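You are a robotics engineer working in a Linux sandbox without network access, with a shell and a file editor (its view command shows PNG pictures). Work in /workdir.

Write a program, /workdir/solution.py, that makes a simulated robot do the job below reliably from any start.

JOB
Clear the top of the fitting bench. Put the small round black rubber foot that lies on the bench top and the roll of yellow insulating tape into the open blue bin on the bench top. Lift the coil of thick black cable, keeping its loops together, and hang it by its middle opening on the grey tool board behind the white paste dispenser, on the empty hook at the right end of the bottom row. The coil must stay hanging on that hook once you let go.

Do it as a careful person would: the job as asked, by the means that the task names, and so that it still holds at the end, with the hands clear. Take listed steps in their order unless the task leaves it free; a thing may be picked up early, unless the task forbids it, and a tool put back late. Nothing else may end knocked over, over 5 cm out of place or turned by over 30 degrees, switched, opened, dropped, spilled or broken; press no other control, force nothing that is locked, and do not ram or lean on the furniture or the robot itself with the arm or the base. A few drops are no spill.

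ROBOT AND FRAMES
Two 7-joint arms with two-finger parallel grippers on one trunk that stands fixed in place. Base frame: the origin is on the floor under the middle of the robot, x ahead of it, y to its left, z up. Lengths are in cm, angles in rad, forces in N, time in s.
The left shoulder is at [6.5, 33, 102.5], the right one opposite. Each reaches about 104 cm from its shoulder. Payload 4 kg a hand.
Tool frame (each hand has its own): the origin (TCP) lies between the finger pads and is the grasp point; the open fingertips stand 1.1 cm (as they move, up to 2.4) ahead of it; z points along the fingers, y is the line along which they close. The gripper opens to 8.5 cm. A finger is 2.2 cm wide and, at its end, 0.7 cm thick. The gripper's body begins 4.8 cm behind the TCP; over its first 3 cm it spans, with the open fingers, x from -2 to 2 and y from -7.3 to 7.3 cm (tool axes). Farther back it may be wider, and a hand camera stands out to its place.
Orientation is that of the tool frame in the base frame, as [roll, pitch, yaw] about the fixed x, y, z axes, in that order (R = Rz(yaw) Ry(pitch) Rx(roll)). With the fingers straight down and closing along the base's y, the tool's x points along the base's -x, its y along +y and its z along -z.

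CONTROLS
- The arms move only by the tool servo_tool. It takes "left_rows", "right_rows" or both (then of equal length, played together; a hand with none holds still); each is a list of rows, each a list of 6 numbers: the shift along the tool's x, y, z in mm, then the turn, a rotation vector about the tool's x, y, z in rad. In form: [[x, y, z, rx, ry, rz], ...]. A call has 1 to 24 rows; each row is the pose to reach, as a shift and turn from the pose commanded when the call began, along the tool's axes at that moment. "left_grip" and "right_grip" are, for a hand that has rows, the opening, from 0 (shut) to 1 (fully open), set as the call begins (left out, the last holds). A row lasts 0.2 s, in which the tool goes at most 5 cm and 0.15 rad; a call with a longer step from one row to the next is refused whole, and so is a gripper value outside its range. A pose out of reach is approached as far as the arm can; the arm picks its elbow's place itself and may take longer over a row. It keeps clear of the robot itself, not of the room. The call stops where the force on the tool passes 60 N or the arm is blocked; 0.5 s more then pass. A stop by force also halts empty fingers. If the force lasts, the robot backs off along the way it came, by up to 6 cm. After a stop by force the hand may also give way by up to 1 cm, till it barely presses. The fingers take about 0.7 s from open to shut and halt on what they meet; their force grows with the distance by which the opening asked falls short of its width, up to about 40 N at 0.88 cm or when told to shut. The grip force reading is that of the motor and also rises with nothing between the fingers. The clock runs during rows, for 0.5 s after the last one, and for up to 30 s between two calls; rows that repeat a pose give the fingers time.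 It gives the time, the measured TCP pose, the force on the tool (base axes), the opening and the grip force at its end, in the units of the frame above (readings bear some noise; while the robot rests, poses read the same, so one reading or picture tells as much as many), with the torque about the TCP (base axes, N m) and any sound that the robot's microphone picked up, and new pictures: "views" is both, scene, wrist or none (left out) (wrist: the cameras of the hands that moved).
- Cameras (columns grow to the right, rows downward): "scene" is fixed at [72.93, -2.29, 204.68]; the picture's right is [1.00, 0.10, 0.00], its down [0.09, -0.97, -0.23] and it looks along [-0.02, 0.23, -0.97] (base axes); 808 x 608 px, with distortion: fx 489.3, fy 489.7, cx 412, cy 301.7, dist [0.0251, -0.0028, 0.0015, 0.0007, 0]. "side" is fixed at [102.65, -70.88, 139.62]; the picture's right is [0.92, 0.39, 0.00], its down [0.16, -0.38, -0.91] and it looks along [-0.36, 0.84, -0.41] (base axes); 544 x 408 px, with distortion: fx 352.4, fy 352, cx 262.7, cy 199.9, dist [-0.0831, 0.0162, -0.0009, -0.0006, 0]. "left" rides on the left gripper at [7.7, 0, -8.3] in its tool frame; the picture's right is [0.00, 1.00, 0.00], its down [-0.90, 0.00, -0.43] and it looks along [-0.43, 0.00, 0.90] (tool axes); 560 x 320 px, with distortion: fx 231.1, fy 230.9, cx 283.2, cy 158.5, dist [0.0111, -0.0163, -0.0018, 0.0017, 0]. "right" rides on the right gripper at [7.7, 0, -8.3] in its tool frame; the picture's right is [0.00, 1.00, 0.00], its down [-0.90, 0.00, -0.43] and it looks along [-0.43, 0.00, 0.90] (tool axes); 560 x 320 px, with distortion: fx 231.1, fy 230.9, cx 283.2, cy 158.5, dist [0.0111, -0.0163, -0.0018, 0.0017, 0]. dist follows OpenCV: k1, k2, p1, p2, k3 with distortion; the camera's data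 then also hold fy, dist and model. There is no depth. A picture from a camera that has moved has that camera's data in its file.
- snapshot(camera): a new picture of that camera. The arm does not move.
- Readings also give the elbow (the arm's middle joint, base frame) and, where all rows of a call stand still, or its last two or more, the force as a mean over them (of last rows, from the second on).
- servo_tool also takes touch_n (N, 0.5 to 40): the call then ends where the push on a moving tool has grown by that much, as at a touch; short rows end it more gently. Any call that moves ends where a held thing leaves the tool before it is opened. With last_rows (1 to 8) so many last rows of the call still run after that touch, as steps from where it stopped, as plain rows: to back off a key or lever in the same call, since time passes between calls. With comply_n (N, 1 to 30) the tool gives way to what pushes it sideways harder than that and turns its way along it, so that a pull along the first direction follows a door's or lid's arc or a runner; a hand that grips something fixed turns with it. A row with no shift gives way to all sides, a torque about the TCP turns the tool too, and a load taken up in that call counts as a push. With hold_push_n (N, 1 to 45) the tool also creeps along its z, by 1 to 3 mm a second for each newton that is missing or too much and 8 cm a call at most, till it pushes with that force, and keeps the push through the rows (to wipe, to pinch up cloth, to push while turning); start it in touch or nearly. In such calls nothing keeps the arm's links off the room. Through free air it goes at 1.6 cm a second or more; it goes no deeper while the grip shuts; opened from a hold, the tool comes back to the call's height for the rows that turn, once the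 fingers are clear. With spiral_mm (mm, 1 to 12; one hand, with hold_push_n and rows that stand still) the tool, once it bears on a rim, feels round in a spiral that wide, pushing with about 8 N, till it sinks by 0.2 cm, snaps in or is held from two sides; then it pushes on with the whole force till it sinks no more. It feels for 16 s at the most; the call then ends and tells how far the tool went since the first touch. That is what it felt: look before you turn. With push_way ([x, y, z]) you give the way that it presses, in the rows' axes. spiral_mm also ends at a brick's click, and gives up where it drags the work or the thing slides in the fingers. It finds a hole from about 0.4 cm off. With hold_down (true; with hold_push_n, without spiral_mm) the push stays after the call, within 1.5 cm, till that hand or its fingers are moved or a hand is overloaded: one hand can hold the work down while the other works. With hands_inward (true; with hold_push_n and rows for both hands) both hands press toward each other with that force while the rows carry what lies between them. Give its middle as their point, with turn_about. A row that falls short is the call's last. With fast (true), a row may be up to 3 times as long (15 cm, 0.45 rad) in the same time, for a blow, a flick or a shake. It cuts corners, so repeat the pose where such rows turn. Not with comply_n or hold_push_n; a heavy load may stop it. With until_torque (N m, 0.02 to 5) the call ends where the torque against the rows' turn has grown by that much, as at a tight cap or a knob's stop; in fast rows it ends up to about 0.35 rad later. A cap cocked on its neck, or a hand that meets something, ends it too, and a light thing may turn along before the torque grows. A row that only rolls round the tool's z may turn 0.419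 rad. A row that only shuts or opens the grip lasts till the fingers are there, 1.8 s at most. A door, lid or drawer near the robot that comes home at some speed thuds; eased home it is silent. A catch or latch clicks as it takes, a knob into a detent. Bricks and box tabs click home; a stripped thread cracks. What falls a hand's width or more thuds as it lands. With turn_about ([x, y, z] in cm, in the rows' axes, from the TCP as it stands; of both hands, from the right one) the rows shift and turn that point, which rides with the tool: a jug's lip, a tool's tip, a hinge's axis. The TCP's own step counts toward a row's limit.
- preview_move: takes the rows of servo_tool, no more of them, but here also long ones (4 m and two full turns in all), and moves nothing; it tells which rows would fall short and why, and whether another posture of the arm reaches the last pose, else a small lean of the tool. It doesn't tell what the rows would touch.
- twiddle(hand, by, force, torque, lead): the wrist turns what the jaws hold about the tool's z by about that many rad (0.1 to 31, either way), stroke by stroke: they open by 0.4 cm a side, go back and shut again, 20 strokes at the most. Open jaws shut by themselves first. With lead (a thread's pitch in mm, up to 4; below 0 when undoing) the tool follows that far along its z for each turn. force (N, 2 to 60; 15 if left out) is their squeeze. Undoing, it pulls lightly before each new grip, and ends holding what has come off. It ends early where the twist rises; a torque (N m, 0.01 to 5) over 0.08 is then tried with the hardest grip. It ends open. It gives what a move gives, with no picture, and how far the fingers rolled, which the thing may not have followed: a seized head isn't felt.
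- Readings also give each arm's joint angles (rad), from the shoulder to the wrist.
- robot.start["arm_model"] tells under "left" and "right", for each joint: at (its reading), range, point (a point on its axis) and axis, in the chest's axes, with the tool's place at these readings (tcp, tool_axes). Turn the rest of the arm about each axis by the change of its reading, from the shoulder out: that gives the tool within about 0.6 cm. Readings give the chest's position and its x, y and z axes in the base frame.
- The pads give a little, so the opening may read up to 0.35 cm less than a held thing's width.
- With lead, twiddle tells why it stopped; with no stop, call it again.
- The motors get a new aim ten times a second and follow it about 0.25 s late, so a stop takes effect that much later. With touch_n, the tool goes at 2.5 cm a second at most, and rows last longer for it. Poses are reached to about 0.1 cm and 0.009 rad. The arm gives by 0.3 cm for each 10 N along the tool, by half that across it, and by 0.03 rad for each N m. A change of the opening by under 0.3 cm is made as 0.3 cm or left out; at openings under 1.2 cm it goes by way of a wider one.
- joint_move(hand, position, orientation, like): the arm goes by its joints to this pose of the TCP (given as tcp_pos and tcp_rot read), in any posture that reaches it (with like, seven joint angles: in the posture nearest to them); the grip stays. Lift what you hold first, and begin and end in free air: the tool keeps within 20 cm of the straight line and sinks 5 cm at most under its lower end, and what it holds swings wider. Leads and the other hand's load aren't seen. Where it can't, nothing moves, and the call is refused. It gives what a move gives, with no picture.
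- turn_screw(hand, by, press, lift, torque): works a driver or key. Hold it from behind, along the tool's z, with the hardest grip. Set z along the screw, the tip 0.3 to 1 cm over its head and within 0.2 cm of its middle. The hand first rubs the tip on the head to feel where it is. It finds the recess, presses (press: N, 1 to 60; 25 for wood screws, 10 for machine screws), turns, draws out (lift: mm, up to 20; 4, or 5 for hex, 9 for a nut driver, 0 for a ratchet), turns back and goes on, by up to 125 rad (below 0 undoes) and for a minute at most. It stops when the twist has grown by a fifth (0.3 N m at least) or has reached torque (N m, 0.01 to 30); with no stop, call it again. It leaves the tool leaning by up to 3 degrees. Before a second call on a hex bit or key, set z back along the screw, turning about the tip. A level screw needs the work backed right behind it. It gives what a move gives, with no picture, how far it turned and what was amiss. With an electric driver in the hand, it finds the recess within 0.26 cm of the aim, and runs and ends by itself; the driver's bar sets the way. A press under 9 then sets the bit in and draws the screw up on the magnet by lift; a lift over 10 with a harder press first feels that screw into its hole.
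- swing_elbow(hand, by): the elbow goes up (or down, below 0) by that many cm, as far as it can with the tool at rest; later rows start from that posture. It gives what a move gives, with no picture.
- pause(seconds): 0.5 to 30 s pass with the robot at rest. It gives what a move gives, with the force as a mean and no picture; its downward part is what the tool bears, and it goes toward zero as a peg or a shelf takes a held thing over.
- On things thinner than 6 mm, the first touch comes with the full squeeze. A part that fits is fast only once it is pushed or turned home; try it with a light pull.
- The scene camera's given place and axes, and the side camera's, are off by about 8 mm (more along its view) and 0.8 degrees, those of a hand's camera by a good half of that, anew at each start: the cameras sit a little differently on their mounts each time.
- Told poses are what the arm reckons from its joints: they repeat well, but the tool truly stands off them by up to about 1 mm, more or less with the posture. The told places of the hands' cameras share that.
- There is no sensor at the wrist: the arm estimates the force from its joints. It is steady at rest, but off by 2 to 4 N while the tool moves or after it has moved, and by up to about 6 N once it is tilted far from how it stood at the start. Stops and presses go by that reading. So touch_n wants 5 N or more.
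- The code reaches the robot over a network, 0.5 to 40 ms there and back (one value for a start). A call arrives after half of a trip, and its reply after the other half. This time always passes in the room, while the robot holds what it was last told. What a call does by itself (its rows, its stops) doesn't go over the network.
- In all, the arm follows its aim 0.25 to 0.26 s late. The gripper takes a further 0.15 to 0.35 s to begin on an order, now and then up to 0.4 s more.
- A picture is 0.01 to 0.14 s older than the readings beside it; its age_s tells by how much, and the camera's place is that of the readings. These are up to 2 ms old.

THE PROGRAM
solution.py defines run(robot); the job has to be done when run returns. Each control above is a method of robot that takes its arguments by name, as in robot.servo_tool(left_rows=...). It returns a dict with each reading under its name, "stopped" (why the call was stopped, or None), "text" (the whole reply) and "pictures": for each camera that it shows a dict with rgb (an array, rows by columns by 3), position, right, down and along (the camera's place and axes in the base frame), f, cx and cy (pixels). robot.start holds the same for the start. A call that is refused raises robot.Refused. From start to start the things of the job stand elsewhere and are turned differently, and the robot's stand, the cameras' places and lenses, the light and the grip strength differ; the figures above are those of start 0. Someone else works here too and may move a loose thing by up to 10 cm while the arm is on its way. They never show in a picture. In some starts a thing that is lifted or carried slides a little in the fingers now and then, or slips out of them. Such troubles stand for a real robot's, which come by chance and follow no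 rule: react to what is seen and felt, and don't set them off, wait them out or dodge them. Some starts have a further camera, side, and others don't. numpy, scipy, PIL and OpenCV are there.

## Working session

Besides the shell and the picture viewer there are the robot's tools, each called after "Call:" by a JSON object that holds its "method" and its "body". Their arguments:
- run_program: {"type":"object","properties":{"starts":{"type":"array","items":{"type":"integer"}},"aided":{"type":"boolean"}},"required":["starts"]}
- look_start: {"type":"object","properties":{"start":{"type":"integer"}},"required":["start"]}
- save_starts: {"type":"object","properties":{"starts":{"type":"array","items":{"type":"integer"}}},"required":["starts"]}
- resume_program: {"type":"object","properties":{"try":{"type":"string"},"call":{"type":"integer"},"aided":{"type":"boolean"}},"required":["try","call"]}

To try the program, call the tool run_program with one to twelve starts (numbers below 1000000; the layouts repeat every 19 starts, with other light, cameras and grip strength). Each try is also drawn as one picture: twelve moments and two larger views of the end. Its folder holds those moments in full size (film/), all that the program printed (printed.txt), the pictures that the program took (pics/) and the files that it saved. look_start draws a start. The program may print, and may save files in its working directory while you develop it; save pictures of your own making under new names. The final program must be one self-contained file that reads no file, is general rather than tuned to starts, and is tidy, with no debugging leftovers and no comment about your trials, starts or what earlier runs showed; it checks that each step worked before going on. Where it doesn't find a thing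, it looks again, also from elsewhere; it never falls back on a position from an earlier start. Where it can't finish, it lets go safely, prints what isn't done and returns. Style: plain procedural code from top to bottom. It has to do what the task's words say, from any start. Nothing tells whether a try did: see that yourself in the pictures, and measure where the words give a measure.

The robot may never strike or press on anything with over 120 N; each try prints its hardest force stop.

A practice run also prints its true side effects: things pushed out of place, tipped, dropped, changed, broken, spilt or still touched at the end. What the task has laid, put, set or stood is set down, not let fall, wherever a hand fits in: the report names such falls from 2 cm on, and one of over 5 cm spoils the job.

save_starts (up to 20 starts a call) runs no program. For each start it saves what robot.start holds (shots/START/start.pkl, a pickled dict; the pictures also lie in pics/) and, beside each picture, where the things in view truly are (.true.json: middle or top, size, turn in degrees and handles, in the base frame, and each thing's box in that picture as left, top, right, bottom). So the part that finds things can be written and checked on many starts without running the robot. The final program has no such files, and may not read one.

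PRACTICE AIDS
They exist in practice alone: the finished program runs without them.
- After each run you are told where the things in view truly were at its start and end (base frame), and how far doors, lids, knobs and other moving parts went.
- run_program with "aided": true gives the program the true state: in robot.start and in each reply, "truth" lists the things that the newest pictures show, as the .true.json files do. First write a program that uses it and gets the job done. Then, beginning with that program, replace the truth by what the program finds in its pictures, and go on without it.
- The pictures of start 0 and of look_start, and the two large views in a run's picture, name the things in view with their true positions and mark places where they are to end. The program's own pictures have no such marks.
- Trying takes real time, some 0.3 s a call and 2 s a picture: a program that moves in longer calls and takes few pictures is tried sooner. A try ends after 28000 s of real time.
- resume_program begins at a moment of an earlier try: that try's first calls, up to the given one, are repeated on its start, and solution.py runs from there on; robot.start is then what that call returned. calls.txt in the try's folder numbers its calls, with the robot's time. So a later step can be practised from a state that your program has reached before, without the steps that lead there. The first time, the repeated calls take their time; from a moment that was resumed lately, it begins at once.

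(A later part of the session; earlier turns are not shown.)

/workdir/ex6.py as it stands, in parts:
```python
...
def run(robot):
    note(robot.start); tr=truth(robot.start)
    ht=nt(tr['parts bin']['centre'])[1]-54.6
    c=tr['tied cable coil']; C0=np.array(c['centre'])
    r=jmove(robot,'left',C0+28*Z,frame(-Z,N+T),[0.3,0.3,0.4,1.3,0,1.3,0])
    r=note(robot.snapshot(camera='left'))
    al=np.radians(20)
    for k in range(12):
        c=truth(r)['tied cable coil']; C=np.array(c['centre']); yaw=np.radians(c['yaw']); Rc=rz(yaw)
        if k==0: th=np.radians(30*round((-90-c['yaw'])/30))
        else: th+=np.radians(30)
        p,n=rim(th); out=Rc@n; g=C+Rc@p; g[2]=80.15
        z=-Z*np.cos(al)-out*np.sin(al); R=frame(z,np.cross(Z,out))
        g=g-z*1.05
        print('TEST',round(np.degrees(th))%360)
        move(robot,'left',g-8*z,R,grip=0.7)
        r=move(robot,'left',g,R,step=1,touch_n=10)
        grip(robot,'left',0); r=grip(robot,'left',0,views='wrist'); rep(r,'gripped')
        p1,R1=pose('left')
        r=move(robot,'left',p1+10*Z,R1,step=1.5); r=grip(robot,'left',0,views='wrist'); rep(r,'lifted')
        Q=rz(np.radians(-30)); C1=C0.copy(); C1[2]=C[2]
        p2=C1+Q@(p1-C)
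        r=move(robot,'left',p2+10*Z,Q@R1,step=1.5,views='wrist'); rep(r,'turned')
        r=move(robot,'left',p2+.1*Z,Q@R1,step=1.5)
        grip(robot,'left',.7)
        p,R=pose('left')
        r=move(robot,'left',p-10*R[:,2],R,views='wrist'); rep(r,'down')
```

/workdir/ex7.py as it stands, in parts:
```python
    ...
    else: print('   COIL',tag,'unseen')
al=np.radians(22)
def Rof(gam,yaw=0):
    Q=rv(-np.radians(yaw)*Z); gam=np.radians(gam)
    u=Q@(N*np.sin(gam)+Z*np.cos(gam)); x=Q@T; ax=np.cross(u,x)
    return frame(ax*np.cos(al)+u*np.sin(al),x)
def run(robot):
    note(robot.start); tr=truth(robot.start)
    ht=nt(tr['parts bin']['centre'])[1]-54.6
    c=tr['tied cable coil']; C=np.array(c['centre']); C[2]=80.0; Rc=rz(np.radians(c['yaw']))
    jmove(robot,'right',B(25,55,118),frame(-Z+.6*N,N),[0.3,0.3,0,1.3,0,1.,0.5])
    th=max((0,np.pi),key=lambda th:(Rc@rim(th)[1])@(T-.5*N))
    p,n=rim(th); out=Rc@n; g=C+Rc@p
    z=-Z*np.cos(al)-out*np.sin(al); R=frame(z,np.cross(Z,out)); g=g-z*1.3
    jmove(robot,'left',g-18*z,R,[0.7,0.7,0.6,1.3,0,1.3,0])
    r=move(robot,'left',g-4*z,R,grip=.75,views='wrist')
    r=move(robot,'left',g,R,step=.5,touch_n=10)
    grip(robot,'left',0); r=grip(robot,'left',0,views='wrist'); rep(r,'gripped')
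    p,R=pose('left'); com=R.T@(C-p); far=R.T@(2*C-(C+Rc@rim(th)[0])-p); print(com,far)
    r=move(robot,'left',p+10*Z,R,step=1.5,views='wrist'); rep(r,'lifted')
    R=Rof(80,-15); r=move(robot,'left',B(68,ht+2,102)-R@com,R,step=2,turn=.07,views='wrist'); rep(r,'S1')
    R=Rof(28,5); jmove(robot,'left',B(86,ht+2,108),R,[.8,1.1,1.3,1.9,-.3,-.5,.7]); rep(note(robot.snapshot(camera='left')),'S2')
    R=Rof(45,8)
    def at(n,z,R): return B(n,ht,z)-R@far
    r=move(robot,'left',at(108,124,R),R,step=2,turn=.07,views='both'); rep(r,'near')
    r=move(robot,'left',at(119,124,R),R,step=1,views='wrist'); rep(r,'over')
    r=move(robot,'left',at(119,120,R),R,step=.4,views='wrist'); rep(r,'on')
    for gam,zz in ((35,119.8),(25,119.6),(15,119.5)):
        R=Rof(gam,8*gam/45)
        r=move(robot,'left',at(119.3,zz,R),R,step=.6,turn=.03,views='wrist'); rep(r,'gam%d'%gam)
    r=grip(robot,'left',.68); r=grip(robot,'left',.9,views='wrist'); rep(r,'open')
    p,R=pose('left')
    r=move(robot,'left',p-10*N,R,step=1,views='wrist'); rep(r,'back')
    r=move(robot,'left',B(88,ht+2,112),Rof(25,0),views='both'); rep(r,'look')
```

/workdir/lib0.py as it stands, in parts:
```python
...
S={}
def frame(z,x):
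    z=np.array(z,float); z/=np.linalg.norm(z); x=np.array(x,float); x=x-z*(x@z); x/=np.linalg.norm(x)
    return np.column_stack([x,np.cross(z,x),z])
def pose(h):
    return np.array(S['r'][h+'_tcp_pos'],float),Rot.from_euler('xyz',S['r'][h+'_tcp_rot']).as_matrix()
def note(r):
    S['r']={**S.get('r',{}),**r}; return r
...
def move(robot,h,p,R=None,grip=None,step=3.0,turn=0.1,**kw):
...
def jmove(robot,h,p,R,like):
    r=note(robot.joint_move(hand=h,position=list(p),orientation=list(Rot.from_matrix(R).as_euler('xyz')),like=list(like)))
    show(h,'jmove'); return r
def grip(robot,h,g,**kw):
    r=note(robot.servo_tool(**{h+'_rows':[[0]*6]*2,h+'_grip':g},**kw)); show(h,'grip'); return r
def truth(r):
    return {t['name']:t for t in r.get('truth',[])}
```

Call:
{"method": "run_program", "body": {"starts": [0], "aided": true}}

```text
start 0: the program ran to its end; ended at 145 s after 74 calls; force stops 1, the hardest at 63 N; side effects: none; picture: runs/011_start0/film.png
truly, at the start (base frame, cm): rubber foot middle [62.9, 13.0, 78.8], turned 26.0 degrees; parts bin middle [95.6, -9.1, 82.8], turned 45.0 degrees; insulating tape middle [70.1, 4.3, 78.9], turned 135.0 degrees; tied cable coil middle [51.2, 35.6, 81.2], turned 135.0 degrees; bottom right middle tool board hook top [98.2, 70.7, 117.7], turned -45.0 degrees; paste dispenser lever middle [57.2, 57.2, 116.5], turned to -0.0 degrees (shut 0.0, open 70.0); paste dispenser ram middle [52.7, 59.8, 100.0], slid to -0.0 (shut 0.0, open 6.0)
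truly, at the end (base frame, cm): rubber foot middle [62.9, 13.0, 78.8], turned 26.0 degrees; parts bin middle [95.6, -9.1, 82.8], turned 45.0 degrees; insulating tape middle [70.1, 4.3, 78.9], turned 135.0 degrees; tied cable coil middle [51.4, 35.8, 81.2], turned 136.0 degrees; bottom right middle tool board hook top [98.2, 70.7, 117.7], turned -45.0 degrees; driver cord middle [81.7, 27.8, 78.6]; electric screwdriver middle [79.2, 8.5, 79.7], turned -45.0 degrees; paste dispenser ram middle [52.7, 59.8, 100.0], slid to -0.0 (shut 0.0, open 6.0); screwdriver bit middle [85.4, 2.3, 79.7], turned to 0.0 degrees (shut 0.0, open 360.0); driver controller torque dial middle [97.1, 35.6, 82.0], turned to 0.0 degrees (shut 0.0, open 240.0); paste dispenser lever middle [57.2, 57.2, 116.5], turned to -0.0 degrees (shut 0.0, open 70.0); driver controller power switch middle [103.2, 29.6, 84.1], turned to -0.0 degrees (shut 0.0, open 60.0)
truly, parts that move: paste dispenser lever turns from 0 (shut) to 70 (open) degrees: -0 at the start, -0 to -0 on the way, -0 at the end; paste dispenser ram slides from 0 (shut) to 60 (open) mm: -0 at the start, -0 to -0 on the way, -0 at the end; screwdriver bit turns from 0 (shut) to 360 (open) degrees: 0 at the start, 0 to 0 on the way, 0 at the end; driver controller torque dial turns from 0 (shut) to 240 (open) degrees: 0 at the start, 0 to 0 on the way, 0 at the end; driver controller power switch turns from 0 (shut) to 60 (open) degrees: -0 at the start, -0 to -0 on the way, -0 at the end
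w 4.35 35.8 Fz -12.3 
move left t 125.6 p [61.65 21.69 80.95] z [ 0.   -0.22 -0.98] F [ -1.98  -1.13 -11.8 ] M [-1.36  0.38  0.08] w 4.32 35.8 q [ 0.38  0.91  0.42  1.3  -0.2   1.16 -0.79] stop None
grip left t 127.6 p [61.69 21.69 80.89] z [ 0.   -0.22 -0.98] F [-1.41 -0.28 -0.2 ] M [-0.01  0.35  0.08] w 6.08 0.1 q [ 0.38  0.91  0.42  1.3  -0.2   1.15 -0.79] stop None
move left t 129.2 p [61.63 23.87 90.72] z [ 0.   -0.22 -0.98] F [-0.99  0.85  1.2 ] M [0.04 0.28 0.09] w 6.11 0.0 q [ 0.39  0.84  0.46  1.11 -0.19  1.42 -0.81] stop None
TEST 10 0.3
move left t 130.3 p [61.57 22.53 85.15] z [-0.01 -0.17 -0.99] F [-2.19 -1.77 -1.2 ] M [-0.18  0.4   0.07] w 6.08 0.2 q [ 0.37  0.84  0.43  1.28 -0.22  1.21 -0.76] stop None
move left t 133.0 p [61.67 21.71 80.44] z [ 0.   -0.18 -0.98] F [-2.4  -1.41  1.8 ] M [-0.25  0.3   0.13] w 6.11 0.2 q [ 0.37  0.89  0.42  1.35 -0.23  1.09 -0.75] stop None
grip left t 134.5 p [61.7  21.72 80.6 ] z [ 0.   -0.14 -0.99] F [-3.89 -3.04  5.5 ] M [-0.81  0.1   0.4 ] w 4.0 37.6 q [ 0.36  0.87  0.41  1.38 -0.25  1.06 -0.74] stop None
grip left t 135.4 p [61.7  21.72 80.6 ] z [ 0.   -0.14 -0.99] F [-3.89 -3.32  2.8 ] M [-1.26  0.4  -0.3 ] w 4.0 37.7 q [ 0.36  0.87  0.41  1.38 -0.25  1.06 -0.74] stop None
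   COIL gripped tcp [61.7  21.72 80.6 ] world [61.45 11.24 81.2 ] inhand [ -0.07 -10.46   0.91] yaw 136.0 tilt 0 w 4.0 37.7 Fz 2.8 
move left t 137.0 p [61.73 22.26 82.84] z [ 0.   -0.16 -0.99] F [-1.41  6.08  0.7 ] M [-0.01  0.18  0.03] w 3.68 19.7 q [ 0.37  0.86  0.42  1.32 -0.23  1.14 -0.76] stop None
   COIL up2 tcp [61.73 22.26 82.84] world [61.52 11.6  81.2 ] inhand [ -0.03 -10.25   3.38] yaw 136.0 tilt 0 w 3.68 19.7 Fz 0.7 
move left t 138.9 p [61.71 21.43 88.08] z [-0.   -0.15 -0.99] F [ -3.25  -0.57 -13.7 ] M [-1.36  0.68 -0.02] w 3.68 39.6 q [ 0.36  0.78  0.43  1.31 -0.21  1.23 -0.75] stop None
   COIL up8 tcp [61.71 21.43 88.08] world [61.45 10.82 86.3 ] inhand [ -0.1  -10.23   3.34] yaw 136.0 tilt 1 w 3.68 39.6 Fz -13.7 
move left t 140.7 p [61.8  21.48 82.84] z [ 0.   -0.16 -0.99] F [-7.28 -5.59 28.7 ] M [0.24 0.21 0.59] w 3.68 39.7 q [ 0.36  0.85  0.41  1.35 -0.22  1.11 -0.75] stop None
grip left t 143.0 p [61.79 21.57 82.86] z [-0.   -0.16 -0.99] F [-2.9  -0.35 -1.7 ] M [0.01 0.42 0.  ] w 6.11 0.1 q [ 0.36  0.85  0.41  1.35 -0.22  1.12 -0.75] stop None
move left t 144.5 p [61.62 22.83 90.62] z [ 0.   -0.15 -0.99] F [-2.9  -0.07 -2.3 ] M [0.03 0.57 0.06] w 6.11 0.0 q [ 0.37  0.77  0.42  1.23 -0.19  1.31 -0.78] stop None
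```

```bash
cd /workdir; grep -E "TEST|COIL" runs/011_start0/printed.txt | cut -c1-190
```

```text
TEST 22 1.3
   COIL gripped tcp [61.35 21.75 81.47] world [61.38 11.03 81.2 ] inhand [ 0.02 -9.84  4.25] yaw 135.0 tilt 0 w 4.51 39.0 Fz 4.6 
   COIL up2 tcp [61.45 22.05 83.26] world [61.38 11.31 83.  ] inhand [-0.06 -9.88  4.21] yaw 135.0 tilt 0 w 4.51 38.0 Fz -12.7 
   COIL up8 tcp [61.29 21.69 89.48] world [61.31 10.96 89.2 ] inhand [-0.08 -9.85  4.27] yaw 135.0 tilt 0 w 4.51 38.2 Fz -11.9 
TEST 22 1.3
   COIL gripped tcp [61.33 21.67 81.43] world [61.31 10.96 81.2 ] inhand [-0.   -9.88  4.14] yaw 135.0 tilt 0 w 4.51 39.1 Fz 5.0 
   COIL up2 tcp [61.38 22.03 83.23] world [61.38 11.31 82.9 ] inhand [ 0.02 -9.88  4.18] yaw 135.0 tilt 0 w 4.51 38.6 Fz -11.2 
   COIL up8 tcp [61.28 21.6  89.52] world [61.31 11.24 81.2 ] inhand [-0.02 -6.41 11.64] yaw 136.0 tilt 0 w 2.72 1.3 Fz 0.6 the held thing left the tool; the comman
TEST 20 1.05
   COIL gripped tcp [61.48 21.88 81.04] world [61.31 11.24 81.2 ] inhand [  0.01 -10.12   3.31] yaw 136.0 tilt 0 w 4.61 38.8 Fz 1.2 
   COIL up2 tcp [61.57 22.18 83.04] world [61.38 11.6  83.1 ] inhand [ -0.   -10.02   3.41] yaw 136.0 tilt 0 w 4.51 37.3 Fz -10.9 
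   COIL up8 tcp [61.47 21.8  88.99] world [61.24 11.17 89.2 ] inhand [ -0.03 -10.1    3.33] yaw 136.0 tilt 0 w 4.51 37.5 Fz -9.7 
TEST 22 0.9
   COIL gripped tcp [61.67 21.69 81.21] world [61.38 11.03 81.2 ] inhand [-0.13 -9.92  3.93] yaw 136.0 tilt 0 w 4.61 39.0 Fz 6.9 
   COIL up2 tcp [61.64 21.84 82.83] world [61.24 11.17 82.7 ] inhand [-0.21 -9.91  3.97] yaw 136.0 tilt 0 w 4.61 38.4 Fz -10.0 
   COIL up8 tcp [61.67 21.76 89.21] world [61.45 11.53 81.2 ] inhand [-0.09 -6.37 11.33] yaw 136.0 tilt 0 w 0.0 15.4 Fz -0.5 the held thing left the tool; the comman
TEST 25 1.2
   COIL gripped tcp [61.64 22.27 81.41] world [61.45 11.53 81.2 ] inhand [ 0.01 -9.69  4.65] yaw 136.0 tilt 0 w 4.72 38.8 Fz 5.8 
   COIL up2 tcp [61.72 22.52 83.08] world [61.52 11.74 82.8 ] inhand [ 0.01 -9.73  4.66] yaw 136.0 tilt 0 w 4.67 37.4 Fz -11.1 
   COIL up8 tcp [61.52 22.3  89.51] world [61.31 11.53 89.5 ] inhand [-0.   -9.75  4.6 ] yaw 136.0 tilt 1 w 4.67 37.5 Fz -10.4 
TEST 15 0.7
   COIL gripped tcp [61.55 21.63 80.81] world [61.45 11.1  81.3 ] inhand [  0.04 -10.38   1.86] yaw 136.0 tilt 0 w 4.35 36.2 Fz 2.1 
   COIL up2 tcp [61.53 21.59 82.62] world [61.38 10.89 81.2 ] inhand [-0.03 -9.99  4.09] yaw 136.0 tilt 0 w 3.87 40.0 Fz -3.9 
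   COIL up8 tcp [61.66 21.68 88.88] world [61.45 10.96 87.2 ] inhand [ -0.03 -10.07   4.04] yaw 136.0 tilt 2 w 3.87 39.9 Fz -11.5 
TEST 15 0.3
   COIL gripped tcp [61.7  21.95 80.77] world [61.52 11.46 81.3 ] inhand [  0.   -10.36   1.76] yaw 136.0 tilt 0 w 4.35 36.6 Fz 9.0 
   COIL up2 tcp [61.71 21.86 82.26] world [61.45 11.38 83.2 ] inhand [ -0.04 -10.37   1.77] yaw 136.0 tilt 3 w 4.35 35.4 Fz -11.2 
   COIL up8 tcp [61.66 22.05 88.76] world [61.45 11.53 89.4 ] inhand [ -0.03 -10.4    1.71] yaw 136.0 tilt 1 w 4.35 35.8 Fz -12.3 
TEST 10 0.3
   COIL gripped tcp [61.7  21.72 80.6 ] world [61.45 11.24 81.2 ] inhand [ -0.07 -10.46   0.91] yaw 136.0 tilt 0 w 4.0 37.7 Fz 2.8 
   COIL up2 tcp [61.73 22.26 82.84] world [61.52 11.6  81.2 ] inhand [ -0.03 -10.25   3.38] yaw 136.0 tilt 0 w 3.68 19.7 Fz 0.7 
   COIL up8 tcp [61.71 21.43 88.08] world [61.45 10.82 86.3 ] inhand [ -0.1  -10.23   3.34] yaw 136.0 tilt 1 w 3.68 39.6 Fz -13.7 
```

```bash
cd /workdir; cat > ex9.py <<'E'
def rz(a): return Rot.from_rotvec(a*Z).as_matrix()
def rim(th,a=10.4,b=8.7):
    d=np.array([np.cos(th),np.sin(th),0]); r=1/np.hypot(d[0]/a,d[1]/b); p=r*d
    n=np.array([p[0]/a/a,p[1]/b/b,0]); return p,n/np.linalg.norm(n)
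def show(h,tag=''): pass
def rep(r,tag,force=False):
    c=truth(r).get('tied cable coil'); p,R=pose('left'); r=S['r']
    if not c: print(tag,'unseen'); return
    h=R.T@(np.array(c['centre'])-p)
    if force or np.linalg.norm(h-S['h'])>.25 or r['stopped']:
        print('   ',tag,'t',r['time_s'],'z %.1f'%p[2],'inhand',h,'yaw',c['yaw'],'tilt',c['tilt'],'w',r['left_width'],r['left_grip_force'],'Fz',r['left_ft_force'][2],(r['stopped'] or '')[30:60]); S['h']=h
def run(robot):
    note(robot.start); tr=truth(robot.start)
    c=tr['tied cable coil']; C0=np.array(c['centre'])
    r=jmove(robot,'left',C0+28*Z,frame(-Z,N),[0.5,0.6,0.4,1.3,0,1.3,-.7])
    r=note(robot.snapshot(camera='left'))
    for k in range(5):
        al=0
        c=truth(r)['tied cable coil']; C=np.array(c['centre']); C[2]=80.0; Rc=rz(np.radians(c['yaw']))
        th=max((0,np.pi),key=lambda th:(Rc@rim(th)[1])@(T-.5*N))
        p,n=rim(th); out=Rc@n; g=C+Rc@p
        z=-Z*np.cos(al)-out*np.sin(al); R=frame(z,np.cross(Z,out)); g=g-z*.4
        move(robot,'left',g-5*z,R,grip=0.72)
        r=move(robot,'left',g,R,step=.5,touch_n=10)
        grip(robot,'left',0); r=grip(robot,'left',0,views='wrist'); rep(r,'GRIP',True)
        p1,R1=pose('left')
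        for i,d in enumerate([2*Z,5*Z,9*Z,14*Z]+[14*Z+8*T,14*Z]*4):
            r=move(robot,'left',p1+d,R1,step=1.2,views='wrist'); rep(r,'m%d'%i)
            if S['r']['left_width']<2: break
        move(robot,'left',p1+5*Z,R1,step=1.5)
        r=move(robot,'left',p1+.1*Z,R1,step=.5,touch_n=12)
        grip(robot,'left',.72)
        p,R=pose('left')
        r=move(robot,'left',p-12*R[:,2],R,views='wrist')
E
cat lib0.py ex9.py > solution.py
```

```text
(no output)
```

Call:
{"method": "run_program", "body": {"starts": [0,2,3,5], "aided": true}}

```text
start 0: the program ran to its end; ended at 186 s after 93 calls; force stops 0; side effects: none; picture: runs/012_start0/film.png
truly, at the start (base frame, cm): rubber foot middle [62.9, 13.0, 78.8], turned 26.0 degrees; parts bin middle [95.6, -9.1, 82.8], turned 45.0 degrees; insulating tape middle [70.1, 4.3, 78.9], turned 135.0 degrees; tied cable coil middle [51.2, 35.6, 81.2], turned 135.0 degrees; bottom right middle tool board hook top [98.2, 70.7, 117.7], turned -45.0 degrees; paste dispenser lever middle [57.2, 57.2, 116.5], turned to -0.0 degrees (shut 0.0, open 70.0); paste dispenser ram middle [52.7, 59.8, 100.0], slid to -0.0 (shut 0.0, open 6.0)
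truly, at the end (base frame, cm): rubber foot middle [62.9, 13.0, 78.8], turned 26.0 degrees; parts bin middle [95.6, -9.1, 82.8], turned 45.0 degrees; insulating tape middle [70.1, 4.3, 78.9], turned 135.0 degrees; tied cable coil middle [51.5, 35.1, 81.2], turned 138.0 degrees; bottom right middle tool board hook top [98.2, 70.7, 117.7], turned -45.0 degrees; driver cord middle [81.7, 27.8, 78.6]; electric screwdriver middle [79.2, 8.5, 79.7], turned -45.0 degrees; paste dispenser ram middle [52.7, 59.8, 100.0], slid to -0.0 (shut 0.0, open 6.0); paste dispenser lever middle [57.2, 57.2, 116.5], turned to -0.0 degrees (shut 0.0, open 70.0); screwdriver bit middle [85.4, 2.3, 79.7], turned to 0.0 degrees (shut 0.0, open 360.0); driver controller torque dial middle [97.1, 35.6, 82.0], turned to 0.0 degrees (shut 0.0, open 240.0); driver controller power switch middle [103.2, 29.6, 84.1], turned to -0.0 degrees (shut 0.0, open 60.0)
truly, parts that move: paste dispenser lever turns from 0 (shut) to 70 (open) degrees: -0 at the start, -0 to -0 on the way, -0 at the end; paste dispenser ram slides from 0 (shut) to 60 (open) mm: -0 at the start, -0 to -0 on the way, -0 at the end; screwdriver bit turns from 0 (shut) to 360 (open) degrees: 0 at the start, 0 to 0 on the way, 0 at the end; driver controller torque dial turns from 0 (shut) to 240 (open) degrees: 0 at the start, 0 to 0 on the way, 0 at the end; driver controller power switch turns from 0 (shut) to 60 (open) degrees: -0 at the start, -0 to -0 on the way, -0 at the end
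    GRIP t 18.0 z 80.5 inhand [ -0.02 -10.4   -0.68] yaw 136.0 tilt 0 w 3.39 39.9 Fz 2.5 
    m0 t 19.1 z 82.6 inhand [ -0.16 -10.34   1.34] yaw 136.0 tilt 0 w 3.39 39.5 Fz 3.5 
    m2 t 21.6 z 88.7 inhand [ 0.02 -9.69  7.66] yaw 136.0 tilt 0 w 0.0 31.8 Fz 1.5 the held thing left the tool; 
    GRIP t 34.0 z 80.4 inhand [ -0.13 -10.4   -0.76] yaw 136.0 tilt 0 w 3.39 39.6 Fz 1.1 
    m5 t 44.9 z 94.5 inhand [ -0.04 -10.47   0.12] yaw 136.0 tilt 1 w 3.39 39.9 Fz -11.4 
    m8 t 51.6 z 94.4 inhand [ -0.13 -10.43   0.61] yaw 136.0 tilt 1 w 3.39 39.4 Fz -9.9 
    m11 t 58.7 z 94.4 inhand [ -0.13 -10.45   1.33] yaw 137.0 tilt 1 w 3.39 39.6 Fz -10.3 
    GRIP t 73.7 z 80.4 inhand [  0.05 -10.42  -0.85] yaw 137.0 tilt 0 w 3.39 39.7 Fz -1.1 
    GRIP t 114.4 z 80.4 inhand [ -0.1  -10.36  -0.89] yaw 137.0 tilt 0 w 3.39 39.7 Fz -2.6 
    m0 t 115.7 z 82.5 inhand [ -0.01 -10.48  -0.68] yaw 137.0 tilt 1 w 3.39 39.2 Fz -10.9 
    m6 t 126.7 z 94.3 inhand [ -0.07 -10.48   0.34] yaw 137.0 tilt 2 w 3.39 39.7 Fz -12.0 
    GRIP t 153.1 z 80.4 inhand [ -0.02 -10.36  -0.82] yaw 138.0 tilt 0 w 3.39 39.5 Fz -1.2 
    m2 t 157.4 z 89.5 inhand [ -0.07 -10.46  -0.58] yaw 138.0 tilt 1 w 3.39 40.1 Fz -12.6

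start 2: the program ran to its end; ended at 181 s after 91 calls; force stops 0; side effects: none; picture: runs/012_start2/film.png
truly, at the start (base frame, cm): rubber foot middle [64.1, 8.2, 78.8], turned 151.0 degrees; parts bin middle [88.6, -2.0, 82.8], turned 45.0 degrees; insulating tape middle [58.5, 22.3, 78.9], turned -13.0 degrees; tied cable coil middle [43.2, 40.3, 81.2], turned 43.0 degrees; bottom right middle tool board hook top [91.1, 77.8, 117.7], turned -45.0 degrees; paste dispenser lever middle [50.1, 64.3, 116.5], turned to -0.0 degrees (shut 0.0, open 70.0); paste dispenser ram middle [45.6, 66.8, 100.0], slid to -0.0 (shut 0.0, open 6.0)
truly, at the end (base frame, cm): rubber foot middle [64.1, 8.2, 78.8], turned 151.0 degrees; parts bin middle [88.6, -2.0, 82.8], turned 45.0 degrees; insulating tape middle [58.5, 22.3, 78.9], turned -13.0 degrees; tied cable coil middle [48.8, 41.3, 81.2], turned 43.0 degrees; bottom right middle tool board hook top [91.1, 77.8, 117.7], turned -45.0 degrees; paste dispenser ram middle [45.6, 66.8, 100.0], slid to -0.0 (shut 0.0, open 6.0); driver cord middle [74.6, 34.9, 78.6]; electric screwdriver middle [72.1, 15.6, 79.7], turned -45.0 degrees; paste dispenser lever middle [50.1, 64.3, 116.5], turned to -0.0 degrees (shut 0.0, open 70.0)
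truly, parts that move: paste dispenser lever turns from 0 (shut) to 70 (open) degrees: -0 at the start, -0 to -0 on the way, -0 at the end; paste dispenser ram slides from 0 (shut) to 60 (open) mm: -0 at the start, -0 to -0 on the way, -0 at the end; screwdriver bit turns from 0 (shut) to 360 (open) degrees: 0 at the start, 0 to 0 on the way, 0 at the end
    GRIP t 17.3 z 80.3 inhand [  0.07 -10.37  -0.79] yaw 43.0 tilt 0 w 3.4 37.6 Fz -0.7 
    m4 t 26.3 z 94.3 inhand [  0.06 -10.33  -0.17] yaw 43.0 tilt 1 w 3.4 38.4 Fz -12.0 
    GRIP t 55.0 z 84.4 inhand [  2.87 -15.05   3.15] yaw 43.0 tilt 0 w 0.0 30.6 Fz -2.0 
    m0 t 56.1 z 86.3 inhand [  2.89 -15.02   5.13] yaw 43.0 tilt 0 w 0.0 30.1 Fz -1.6 
    GRIP t 70.1 z 80.4 inhand [  0.   -10.43  -0.78] yaw 43.0 tilt 0 w 3.4 38.4 Fz -1.0 
    m1 t 72.6 z 85.7 inhand [ -0.02 -10.42   1.62] yaw 43.0 tilt 10 w 4.32 35.2 Fz -12.8 
    GRIP t 109.3 z 80.5 inhand [ -0.02 -10.42  -0.7 ] yaw 43.0 tilt 0 w 3.4 38.0 Fz -1.3 
    GRIP t 148.9 z 80.3 inhand [  0.05 -10.4   -0.88] yaw 43.0 tilt 0 w 3.4 37.8 Fz -1.0 
    m2 t 153.0 z 89.4 inhand [  0.1  -10.45  -0.43] yaw 43.0 tilt 1 w 3.4 37.6 Fz -11.4 
    m6 t 161.9 z 94.3 inhand [  0.06 -10.41   0.14] yaw 43.0 tilt 1 w 3.4 38.1 Fz -11.7

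start 3: the program ran to its end; ended at 209 s after 102 calls; force stops 0; side effects: none; picture: runs/012_start3/film.png
truly, at the start (base frame, cm): rubber foot middle [61.9, 11.5, 78.8], turned -33.0 degrees; parts bin middle [88.6, -2.0, 82.8], turned 45.0 degrees; insulating tape middle [57.7, 18.2, 78.9], turned 86.0 degrees; tied cable coil middle [46.3, 41.2, 81.2], turned -129.0 degrees; bottom right middle tool board hook top [91.2, 77.8, 117.7], turned -45.0 degrees; paste dispenser lever middle [50.1, 64.3, 116.5], turned to -0.0 degrees (shut 0.0, open 70.0); paste dispenser ram middle [45.6, 66.8, 100.0], slid to -0.0 (shut 0.0, open 6.0)
truly, at the end (base frame, cm): rubber foot middle [61.9, 11.5, 78.8], turned -33.0 degrees; parts bin middle [88.6, -2.0, 82.8], turned 45.0 degrees; insulating tape middle [57.7, 18.2, 78.9], turned 86.0 degrees; tied cable coil middle [46.4, 40.7, 81.2], turned -128.0 degrees; bottom right middle tool board hook top [91.2, 77.8, 117.7], turned -45.0 degrees; paste dispenser ram middle [45.6, 66.8, 100.0], slid to -0.0 (shut 0.0, open 6.0); driver cord middle [74.6, 34.9, 78.6]; electric screwdriver middle [72.1, 15.5, 79.7], turned -45.0 degrees; paste dispenser lever middle [50.1, 64.3, 116.5], turned to -0.0 degrees (shut 0.0, open 70.0)
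truly, parts that move: paste dispenser lever turns from 0 (shut) to 70 (open) degrees: -0 at the start, -0 to -0 on the way, -0 at the end; paste dispenser ram slides from 0 (shut) to 60 (open) mm: -0 at the start, -0 to -0 on the way, -0 at the end; screwdriver bit turns from 0 (shut) to 360 (open) degrees: 0 at the start, 0 to 0 on the way, 0 at the end
    GRIP t 16.8 z 80.4 inhand [ -0.01 -10.34  -0.8 ] yaw -129.0 tilt 0 w 3.39 40.2 Fz 2.0 
    GRIP t 58.0 z 80.4 inhand [  0.14 -10.34  -0.78] yaw -129.0 tilt 0 w 3.39 41.0 Fz 1.2 
    GRIP t 97.3 z 80.4 inhand [  0.1  -10.34  -0.75] yaw -129.0 tilt 0 w 3.39 41.0 Fz 1.1 
    m2 t 102.2 z 89.4 inhand [  0.09 -10.44  -0.38] yaw -129.0 tilt 1 w 3.39 40.9 Fz -10.7 
    m6 t 110.3 z 94.4 inhand [  0.02 -10.35   0.06] yaw -129.0 tilt 2 w 3.39 41.1 Fz -8.8 
    GRIP t 136.3 z 80.4 inhand [  0.02 -10.31  -0.76] yaw -128.0 tilt 0 w 3.39 40.9 Fz 1.2 
    m5 t 147.2 z 94.4 inhand [ -0.02 -10.34  -0.24] yaw -128.0 tilt 1 w 3.39 40.5 Fz -10.0 
    GRIP t 175.3 z 80.4 inhand [ -0.1  -10.28  -0.73] yaw -128.0 tilt 0 w 3.39 40.8 Fz 4.3

start 5: the program ran to its end; ended at 206 s after 102 calls; force stops 0; side effects: none; picture: runs/012_start5/film.png
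truly, at the start (base frame, cm): rubber foot middle [57.8, 19.3, 78.8], turned -123.0 degrees; parts bin middle [88.6, -2.0, 82.8], turned 45.0 degrees; insulating tape middle [50.4, 24.8, 78.9], turned -42.0 degrees; tied cable coil middle [44.1, 42.7, 81.2], turned 135.0 degrees; bottom right middle tool board hook top [91.1, 77.8, 117.7], turned -45.0 degrees; paste dispenser lever middle [50.1, 64.3, 116.5], turned to -0.0 degrees (shut 0.0, open 70.0); paste dispenser ram middle [45.6, 66.8, 100.0], slid to -0.0 (shut 0.0, open 6.0)
truly, at the end (base frame, cm): rubber foot middle [57.8, 19.3, 78.8], turned -123.0 degrees; parts bin middle [88.6, -2.0, 82.8], turned 45.0 degrees; insulating tape middle [50.4, 24.8, 78.9], turned -42.0 degrees; tied cable coil middle [44.2, 42.6, 81.2], turned 135.0 degrees; bottom right middle tool board hook top [91.1, 77.8, 117.7], turned -45.0 degrees; driver cord middle [74.6, 34.9, 78.6]; electric screwdriver middle [72.1, 15.6, 79.7], turned -45.0 degrees; paste dispenser ram middle [45.6, 66.8, 100.0], slid to -0.0 (shut 0.0, open 6.0); paste dispenser lever middle [50.1, 64.3, 116.5], turned to -0.0 degrees (shut 0.0, open 70.0); screwdriver bit middle [78.3, 9.4, 79.7], turned to 0.0 degrees (shut 0.0, open 360.0); driver controller torque dial middle [90.1, 42.7, 82.0], turned to 0.0 degrees (shut 0.0, open 240.0)
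truly, parts that move: paste dispenser lever turns from 0 (shut) to 70 (open) degrees: -0 at the start, -0 to -0 on the way, -0 at the end; paste dispenser ram slides from 0 (shut) to 60 (open) mm: -0 at the start, -0 to -0 on the way, -0 at the end; screwdriver bit turns from 0 (shut) to 360 (open) degrees: 0 at the start, 0 to 0 on the way, 0 at the end; driver controller torque dial turns from 0 (shut) to 240 (open) degrees: 0 at the start, 0 to 0 on the way, 0 at the end; driver controller power switch turns from 0 (shut) to 60 (open) degrees: -0 at the start, -0 to -0 on the way, -0 at the end
    GRIP t 17.6 z 80.5 inhand [ -0.05 -10.44  -0.77] yaw 135.0 tilt 0 w 3.39 26.8 Fz -0.2 
    m0 t 19.0 z 82.6 inhand [ -0.11 -10.42   0.17] yaw 135.0 tilt 2 w 3.44 26.9 Fz -11.3 
    m10 t 39.5 z 94.5 inhand [ -0.11 -10.42   0.85] yaw 135.0 tilt 3 w 3.53 27.3 Fz -11.5 
    GRIP t 56.2 z 80.5 inhand [ -0.   -10.42  -0.73] yaw 135.0 tilt 0 w 3.39 26.5 Fz 0.4 
    m6 t 69.0 z 94.4 inhand [ -0.05 -10.48  -0.49] yaw 135.0 tilt 1 w 3.39 26.8 Fz -11.4 
    m10 t 78.3 z 94.5 inhand [ -0.   -10.51   0.27] yaw 135.0 tilt 2 w 3.53 26.3 Fz -12.0 
    m11 t 80.6 z 94.5 inhand [ -0.02 -10.38   1.02] yaw 135.0 tilt 3 w 3.53 26.9 Fz -12.5 
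    GRIP t 94.9 z 80.4 inhand [  0.08 -10.41  -0.81] yaw 135.0 tilt 0 w 3.39 27.3 Fz 0.2 
    m4 t 103.6 z 94.3 inhand [  0.16 -10.45   0.42] yaw 135.0 tilt 2 w 3.53 26.9 Fz -11.5 
    m7 t 110.1 z 94.4 inhand [  0.12 -10.45   1.2 ] yaw 135.0 tilt 4 w 3.56 27.1 Fz -12.5 
    GRIP t 134.6 z 80.5 inhand [  0.02 -10.4   -0.76] yaw 135.0 tilt 0 w 3.39 27.1 Fz 0.4 
    m0 t 135.7 z 82.5 inhand [  0.08 -10.49  -0.52] yaw 135.0 tilt 2 w 3.39 26.6 Fz -13.0 
    GRIP t 172.7 z 80.4 inhand [  0.03 -10.42  -0.76] yaw 135.0 tilt 0 w 3.39 26.2 Fz 0.5 
    m11 t 196.5 z 94.5 inhand [ -0.03 -10.53  -0.53] yaw 135.0 tilt 1 w 3.39 26.9 Fz -13.3
```

```bash
cd /workdir; sed -e 's/        al=0$/        al=np.radians([0,20][k%2]); print("alpha",[0,20][k%2])/' -e 's/g=g-z\*.4/g=g-z*[.4,1.05][k%2]/' -e 's/range(5)/range(6)/' -e "s/r=move(robot,'left',p1+d,R1,step=1.2,views='wrist')/r=move(robot,'left',p1+d,R1,step=1.2,views='wrist' if i%4==3 else 'none')/" ex9.py > ex10.py; cat lib0.py ex10.py > solution.py; grep -n "al=\|g=g-z\|p1+d" ex10.py
```

```text
18:        al=np.radians([0,20][k%2]); print("alpha",[0,20][k%2])
22:        z=-Z*np.cos(al)-out*np.sin(al); R=frame(z,np.cross(Z,out)); g=g-z*[.4,1.05][k%2]
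28:            r=move(robot,'left',p1+d,R1,step=1.2,views='wrist' if i%4==3 else 'none'); rep(r,'m%d'%i)
```

Call:
{"method": "run_program", "body": {"starts": [1,5], "aided": true}}

```text
start 1: the program ran to its end; ended at 224 s after 111 calls; force stops 0; side effects: none; picture: runs/013_start1/film.png
truly, at the start (base frame, cm): rubber foot middle [72.8, 4.9, 78.8], turned -70.0 degrees; parts bin middle [88.6, -2.0, 82.8], turned 45.0 degrees; insulating tape middle [52.0, 23.7, 78.9], turned 45.0 degrees; tied cable coil middle [39.7, 45.8, 81.2], turned -55.0 degrees; bottom right middle tool board hook top [91.1, 77.8, 117.7], turned -45.0 degrees; paste dispenser lever middle [50.1, 64.3, 116.5], turned to -0.0 degrees (shut 0.0, open 70.0); paste dispenser ram middle [45.6, 66.8, 100.0], slid to -0.0 (shut 0.0, open 6.0)
truly, at the end (base frame, cm): rubber foot middle [72.8, 4.9, 78.8], turned -70.0 degrees; parts bin middle [88.6, -2.0, 82.8], turned 45.0 degrees; insulating tape middle [52.0, 23.7, 78.9], turned 45.0 degrees; tied cable coil middle [35.8, 49.9, 81.2], turned -54.0 degrees; bottom right middle tool board hook top [91.1, 77.8, 117.7], turned -45.0 degrees; paste dispenser ram middle [45.6, 66.8, 100.0], slid to -0.0 (shut 0.0, open 6.0); driver cord middle [74.6, 34.9, 78.6]; paste dispenser lever middle [50.1, 64.3, 116.5], turned to -0.0 degrees (shut 0.0, open 70.0); electric screwdriver middle [72.1, 15.6, 79.7], turned -45.0 degrees
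truly, parts that move: paste dispenser lever turns from 0 (shut) to 70 (open) degrees: -0 at the start, -0 to -0 on the way, -0 at the end; paste dispenser ram slides from 0 (shut) to 60 (open) mm: -0 at the start, -0 to -0 on the way, -0 at the end; screwdriver bit turns from 0 (shut) to 360 (open) degrees: 0 at the start, 0 to 0 on the way, 0 at the end; driver controller torque dial turns from 0 (shut) to 240 (open) degrees: 0 at the start, 0 to 0 on the way, 0 at the end
alpha 0
    GRIP t 14.7 z 80.5 inhand [  0.07 -10.41  -0.69] yaw -55.0 tilt 0 w 3.4 31.7 Fz 1.8 
alpha 20
    GRIP t 55.8 z 81.0 inhand [ -1.19 -15.31   5.42] yaw -55.0 tilt 0 w 0.0 24.8 Fz 1.5 
    m0 t 56.9 z 83.0 inhand [ -1.17 -14.6    7.27] yaw -55.0 tilt 0 w 0.0 23.9 Fz -0.8 
alpha 0
    GRIP t 71.6 z 80.4 inhand [ -0.03 -10.43  -0.81] yaw -55.0 tilt 0 w 3.4 31.7 Fz 0.3 
alpha 20
    GRIP t 111.4 z 81.2 inhand [ 0.05 -9.99  3.55] yaw -54.0 tilt 0 w 4.52 31.0 Fz 5.3 
alpha 0
    GRIP t 149.8 z 80.4 inhand [ -0.11 -10.4   -0.77] yaw -54.0 tilt 0 w 3.4 31.4 Fz 1.9 
alpha 20
    GRIP t 190.1 z 81.1 inhand [  0.02 -10.01   3.54] yaw -54.0 tilt 0 w 4.55 31.2 Fz 4.0

start 5: the program ran to its end; ended at 205 s after 102 calls; force stops 0; side effects: none; picture: runs/013_start5/film.png
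truly, at the start (base frame, cm): rubber foot middle [57.8, 19.3, 78.8], turned -123.0 degrees; parts bin middle [88.6, -2.0, 82.8], turned 45.0 degrees; insulating tape middle [50.4, 24.8, 78.9], turned -42.0 degrees; tied cable coil middle [44.1, 42.7, 81.2], turned 135.0 degrees; bottom right middle tool board hook top [91.1, 77.8, 117.7], turned -45.0 degrees; paste dispenser lever middle [50.1, 64.3, 116.5], turned to -0.0 degrees (shut 0.0, open 70.0); paste dispenser ram middle [45.6, 66.8, 100.0], slid to -0.0 (shut 0.0, open 6.0)
truly, at the end (base frame, cm): rubber foot middle [57.8, 19.3, 78.8], turned -123.0 degrees; parts bin middle [88.6, -2.0, 82.8], turned 45.0 degrees; insulating tape middle [50.4, 24.8, 78.9], turned -42.0 degrees; tied cable coil middle [49.7, 41.0, 81.2], turned 135.0 degrees; bottom right middle tool board hook top [91.1, 77.8, 117.7], turned -45.0 degrees; driver cord middle [74.6, 34.9, 78.6]; electric screwdriver middle [72.1, 15.6, 79.7], turned -45.0 degrees; screwdriver bit middle [78.3, 9.4, 79.7], turned to 0.0 degrees (shut 0.0, open 360.0); driver controller torque dial middle [90.1, 42.7, 82.0], turned to 0.0 degrees (shut 0.0, open 240.0); driver controller power switch middle [96.1, 36.7, 84.1], turned to -0.0 degrees (shut 0.0, open 60.0); paste dispenser ram middle [45.6, 66.8, 100.0], slid to -0.0 (shut 0.0, open 6.0); paste dispenser lever middle [50.1, 64.3, 116.5], turned to -0.0 degrees (shut 0.0, open 70.0); driver controller middle [98.6, 46.3, 84.1], turned -45.0 degrees
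truly, parts that move: paste dispenser lever turns from 0 (shut) to 70 (open) degrees: -0 at the start, -0 to -0 on the way, -0 at the end; paste dispenser ram slides from 0 (shut) to 60 (open) mm: -0 at the start, -0 to -0 on the way, -0 at the end; screwdriver bit turns from 0 (shut) to 360 (open) degrees: 0 at the start, 0 to 0 on the way, 0 at the end; driver controller torque dial turns from 0 (shut) to 240 (open) degrees: 0 at the start, 0 to 0 on the way, 0 at the end; driver controller power switch turns from 0 (shut) to 60 (open) degrees: -0 at the start, -0 to -0 on the way, -0 at the end
alpha 0
    GRIP t 18.0 z 80.4 inhand [ -0.05 -10.4   -0.81] yaw 135.0 tilt 0 w 3.39 27.0 Fz -0.6 
    m4 t 25.9 z 94.4 inhand [ -0.05 -10.42  -0.53] yaw 135.0 tilt 1 w 3.39 26.6 Fz -11.5 
    m9 t 37.4 z 94.4 inhand [ -0.03 -10.48  -0.16] yaw 135.0 tilt 2 w 3.44 26.7 Fz -10.9 
alpha 20
    GRIP t 57.5 z 85.4 inhand [ 2.71 -6.76  6.95] yaw 135.0 tilt 0 w 0.0 21.6 Fz 0.1 
    m0 t 58.6 z 87.5 inhand [ 2.69 -6.03  8.87] yaw 135.0 tilt 0 w 0.0 21.9 Fz -1.7 
alpha 0
    GRIP t 72.3 z 80.4 inhand [ -0.05 -10.45  -0.8 ] yaw 135.0 tilt 0 w 3.39 26.9 Fz 0.5 
    m2 t 76.1 z 89.5 inhand [ 0.03 -8.7   8.29] yaw 135.0 tilt 0 w 0.0 22.0 Fz -1.7 the held thing left the tool; 
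alpha 20
    GRIP t 89.3 z 81.1 inhand [ -0.08 -10.02   3.46] yaw 135.0 tilt 0 w 4.51 25.9 Fz 2.9 
alpha 0
    GRIP t 130.8 z 80.5 inhand [ -0.12 -10.43  -0.77] yaw 135.0 tilt 0 w 3.39 27.3 Fz -0.2 
    m0 t 131.9 z 82.5 inhand [ -0.13 -10.43  -0.52] yaw 135.0 tilt 2 w 3.39 26.8 Fz -11.3 
alpha 20
    GRIP t 171.6 z 81.2 inhand [ -0.05 -10.13   3.43] yaw 135.0 tilt 0 w 4.48 25.5 Fz 1.6
```

```bash
cd /workdir; python3 - <<'E'
s=open('ex7.py').read()
s=s.replace("c=truth(r).get('tied cable coil'); p,R=pose('left')\n","c=truth(r).get('tied cable coil'); p,R=pose('left'); r=S['r']\n")
s=s.replace("al=np.radians(22)","al=np.radians(20)")
a=s.index("    th=max("); b=s.index("    R=Rof(80,-15)")
s=s[:a]+'''    r=robot.start
    for k in range(5):
        c=truth(r)['tied cable coil']; C=np.array(c['centre']); C[2]=80.0; Rc=rz(np.radians(c['yaw']))
        th=max((0,np.pi),key=lambda th:(Rc@rim(th)[1])@(T-.5*N))
        p,n=rim(th); out=Rc@n; g=C+Rc@p
        z=-Z*np.cos(al)-out*np.sin(al); R=frame(z,np.cross(Z,out)); g=g-z*1.05
        if k==0: jmove(robot,'left',g-16*z,R,[0.7,0.7,0.6,1.3,0,1.3,0])
        r=move(robot,'left',g-5*z,R,grip=.75,views='wrist')
        r=move(robot,'left',g,R,step=.5,touch_n=10)
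        grip(robot,'left',0); r=grip(robot,'left',0,views='wrist'); rep(r,'gripped')
        p,R=pose('left'); com=R.T@(C-p); far=R.T@(2*C-(C+Rc@rim(th)[0])-p); print(com,far)
        r=move(robot,'left',p+10*Z,R,step=1.5,views='wrist'); rep(r,'lifted')
        if r['left_width']>4.2: break
        r=move(robot,'left',p+12*Z,R,grip=.75,views='wrist')
'''+s[b:]
open('ex7.py','w').write(s)
E
cat lib0.py ex7.py > solution.py
```

```text
(no output)
```

Call:
{"method": "run_program", "body": {"starts": [0], "aided": true}}

```text
start 0: the program ran to its end; ended at 72 s after 26 calls; force stops 0; side effects: none; picture: runs/014_start0/film.png
truly, at the start (base frame, cm): rubber foot middle [62.9, 13.0, 78.8], turned 26.0 degrees; parts bin middle [95.6, -9.1, 82.8], turned 45.0 degrees; insulating tape middle [70.1, 4.3, 78.9], turned 135.0 degrees; tied cable coil middle [51.2, 35.6, 81.2], turned 135.0 degrees; bottom right middle tool board hook top [98.2, 70.7, 117.7], turned -45.0 degrees; paste dispenser lever middle [57.2, 57.2, 116.5], turned to -0.0 degrees (shut 0.0, open 70.0); paste dispenser ram middle [52.7, 59.8, 100.0], slid to -0.0 (shut 0.0, open 6.0)
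truly, at the end (base frame, cm): rubber foot middle [62.9, 13.0, 78.8], turned 26.0 degrees; parts bin middle [95.6, -9.1, 82.8], turned 45.0 degrees; insulating tape middle [70.1, 4.3, 78.9], turned 135.0 degrees; tied cable coil middle [95.7, 68.8, 110.9], turned 45.0 degrees; bottom right middle tool board hook top [98.2, 70.7, 117.7], turned -45.0 degrees; paste dispenser lever middle [57.2, 57.2, 116.5], turned to -0.0 degrees (shut 0.0, open 70.0); paste dispenser ram middle [52.7, 59.8, 100.0], slid to -0.0 (shut 0.0, open 6.0); nut driver middle [83.9, 81.4, 127.6], turned -120.0 degrees; driver controller torque dial middle [97.1, 35.6, 82.0], turned to 0.0 degrees (shut 0.0, open 240.0); driver cord middle [81.7, 27.8, 78.6]; driver controller middle [105.7, 39.2, 84.1], turned -45.0 degrees; driver controller power switch middle [103.2, 29.6, 84.1], turned to -0.0 degrees (shut 0.0, open 60.0); mains cord middle [106.6, 54.6, 79.3]
truly, parts that move: paste dispenser lever turns from 0 (shut) to 70 (open) degrees: -0 at the start, -0 to -0 on the way, -0 at the end; paste dispenser ram slides from 0 (shut) to 60 (open) mm: -0 at the start, -0 to -0 on the way, -0 at the end; screwdriver bit turns from 0 (shut) to 360 (open) degrees: 0 at the start, 0 to 0 on the way, 0 at the end; driver controller torque dial turns from 0 (shut) to 240 (open) degrees: 0 at the start, 0 to 0 on the way, 0 at the end; driver controller power switch turns from 0 (shut) to 60 (open) degrees: -0 at the start, -0 to -0 on the way, -0 at the end
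OIL over world [111.02  18.38 117.5 ] inhand [  0.04 -10.05   3.76] yaw 37.0 tilt 47 [106.4, 128.6] w 4.29 39.4 E [ 45.47   7.57 129.7 ]
move left t 56.2 p [103.68  17.2  106.02] z [ 0.9   0.13 -0.42] F [-1.7   1.98 -8.9 ] M [ 0.14 -0.51  0.53] w 4.29 39.7 q [ 0.21  0.9   0.85  1.25  2.56 -0.14 -1.66] stop None
   COIL on world [111.23  18.31 113.5 ] inhand [ 0.1  -9.99  3.81] yaw 37.0 tilt 47 [102.5, 124.6] w 4.29 39.7 E [ 46.17   8.28 128.38]
move left t 58.4 p [106.52  17.86 103.4 ] z [ 0.96  0.11 -0.25] F [ 0.85 -0.99 -0.4 ] M [-0.3  -0.17  0.44] w 4.19 37.0 q [ 0.22  1.04  0.89  1.26  2.46  0.12 -1.7 ] stop None
   COIL gam35 world [112.57  18.53 112.2 ] inhand [  0.05 -10.06   3.66] yaw 40.0 tilt 58 [100.2, 124.2] w 4.19 37.0 E [ 47.8   11.47 123.09]
move left t 60.5 p [109.66  18.54 101.66] z [ 0.99  0.08 -0.08] F [4.24 0.28 6.  ] M [-0.43 -0.32  0.64] w 4.16 34.8 q [ 0.25  1.28  1.08  1.16  2.32  0.23 -1.84] stop None
   COIL gam25 world [113.99  18.81 111.4 ] inhand [  0.01 -10.05   3.55] yaw 42.0 tilt 69 [98.9, 124.0] w 4.16 34.8 E [ 49.14  15.2  114.01]
move left t 62.6 p [112.9   18.87 100.6 ] z [0.99 0.05 0.09] F [ 4.45 -0.35 15.2 ] M [-0.62 -0.17  0.81] w 4.13 33.6 q [ 0.21  1.54  1.37  0.96  1.68  0.24 -1.54] stop None
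   COIL gam15 world [115.47  19.02 111.  ] inhand [  0.06 -10.12   3.51] yaw 45.0 tilt 80 [98.5, 123.6] w 4.13 33.6 E [ 51.21  15.71 103.01]
grip left t 65.6 p [112.98  18.82 100.4 ] z [1.   0.05 0.07] F [ 0.35 -2.19  0.5 ] M [-0.16  0.04  0.2 ] w 5.79 0.0 q [ 0.21  1.54  1.37  0.96  1.71  0.22 -1.55] stop None
grip left t 66.9 p [112.98  18.82 100.39] z [1.   0.05 0.07] F [ 0.21 -2.19  0.6 ] M [-0.16  0.04  0.22] w 7.68 0.0 q [ 0.21  1.54  1.37  0.96  1.71  0.22 -1.55] stop None
   COIL open world [116.32  19.02 110.9 ] inhand [ -0.13 -10.24   4.09] yaw 45.0 tilt 85 [98.5, 123.2] w 7.68 0.0 E [ 51.11  15.75 103.28]
move left t 69.6 p [102.54  19.09  98.15] z [1.   0.05 0.07] F [-0.71  0.99  1.2 ] M [-0.05 -0.12  0.52] w 7.68 0.0 q [ 0.47  1.5   1.28  1.38  2.11  0.37 -1.95] stop None
   COIL back world [116.32  19.02 110.9 ] inhand [ -0.92 -11.7   14.65] yaw 45.0 tilt 85 [98.5, 123.2] w 7.68 0.0 E [ 41.71  20.51 104.9 ]
move left t 71.7 p [ 88.04  21.42 112.13] z [ 1.    0.   -0.09] F [-0.71  0.85  0.1 ] M [-0.07  0.07  0.54] w 7.68 0.0 q [ 0.86  1.23  1.57  1.63  2.12 -0.07 -1.78] stop None
   COIL look world [116.32  19.02 110.9 ] inhand [-2.42 -1.24 28.28] yaw 45.0 tilt 85 [98.5, 123.2] w 7.68 0.0 E [ 25.82  20.73 116.  ]
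```

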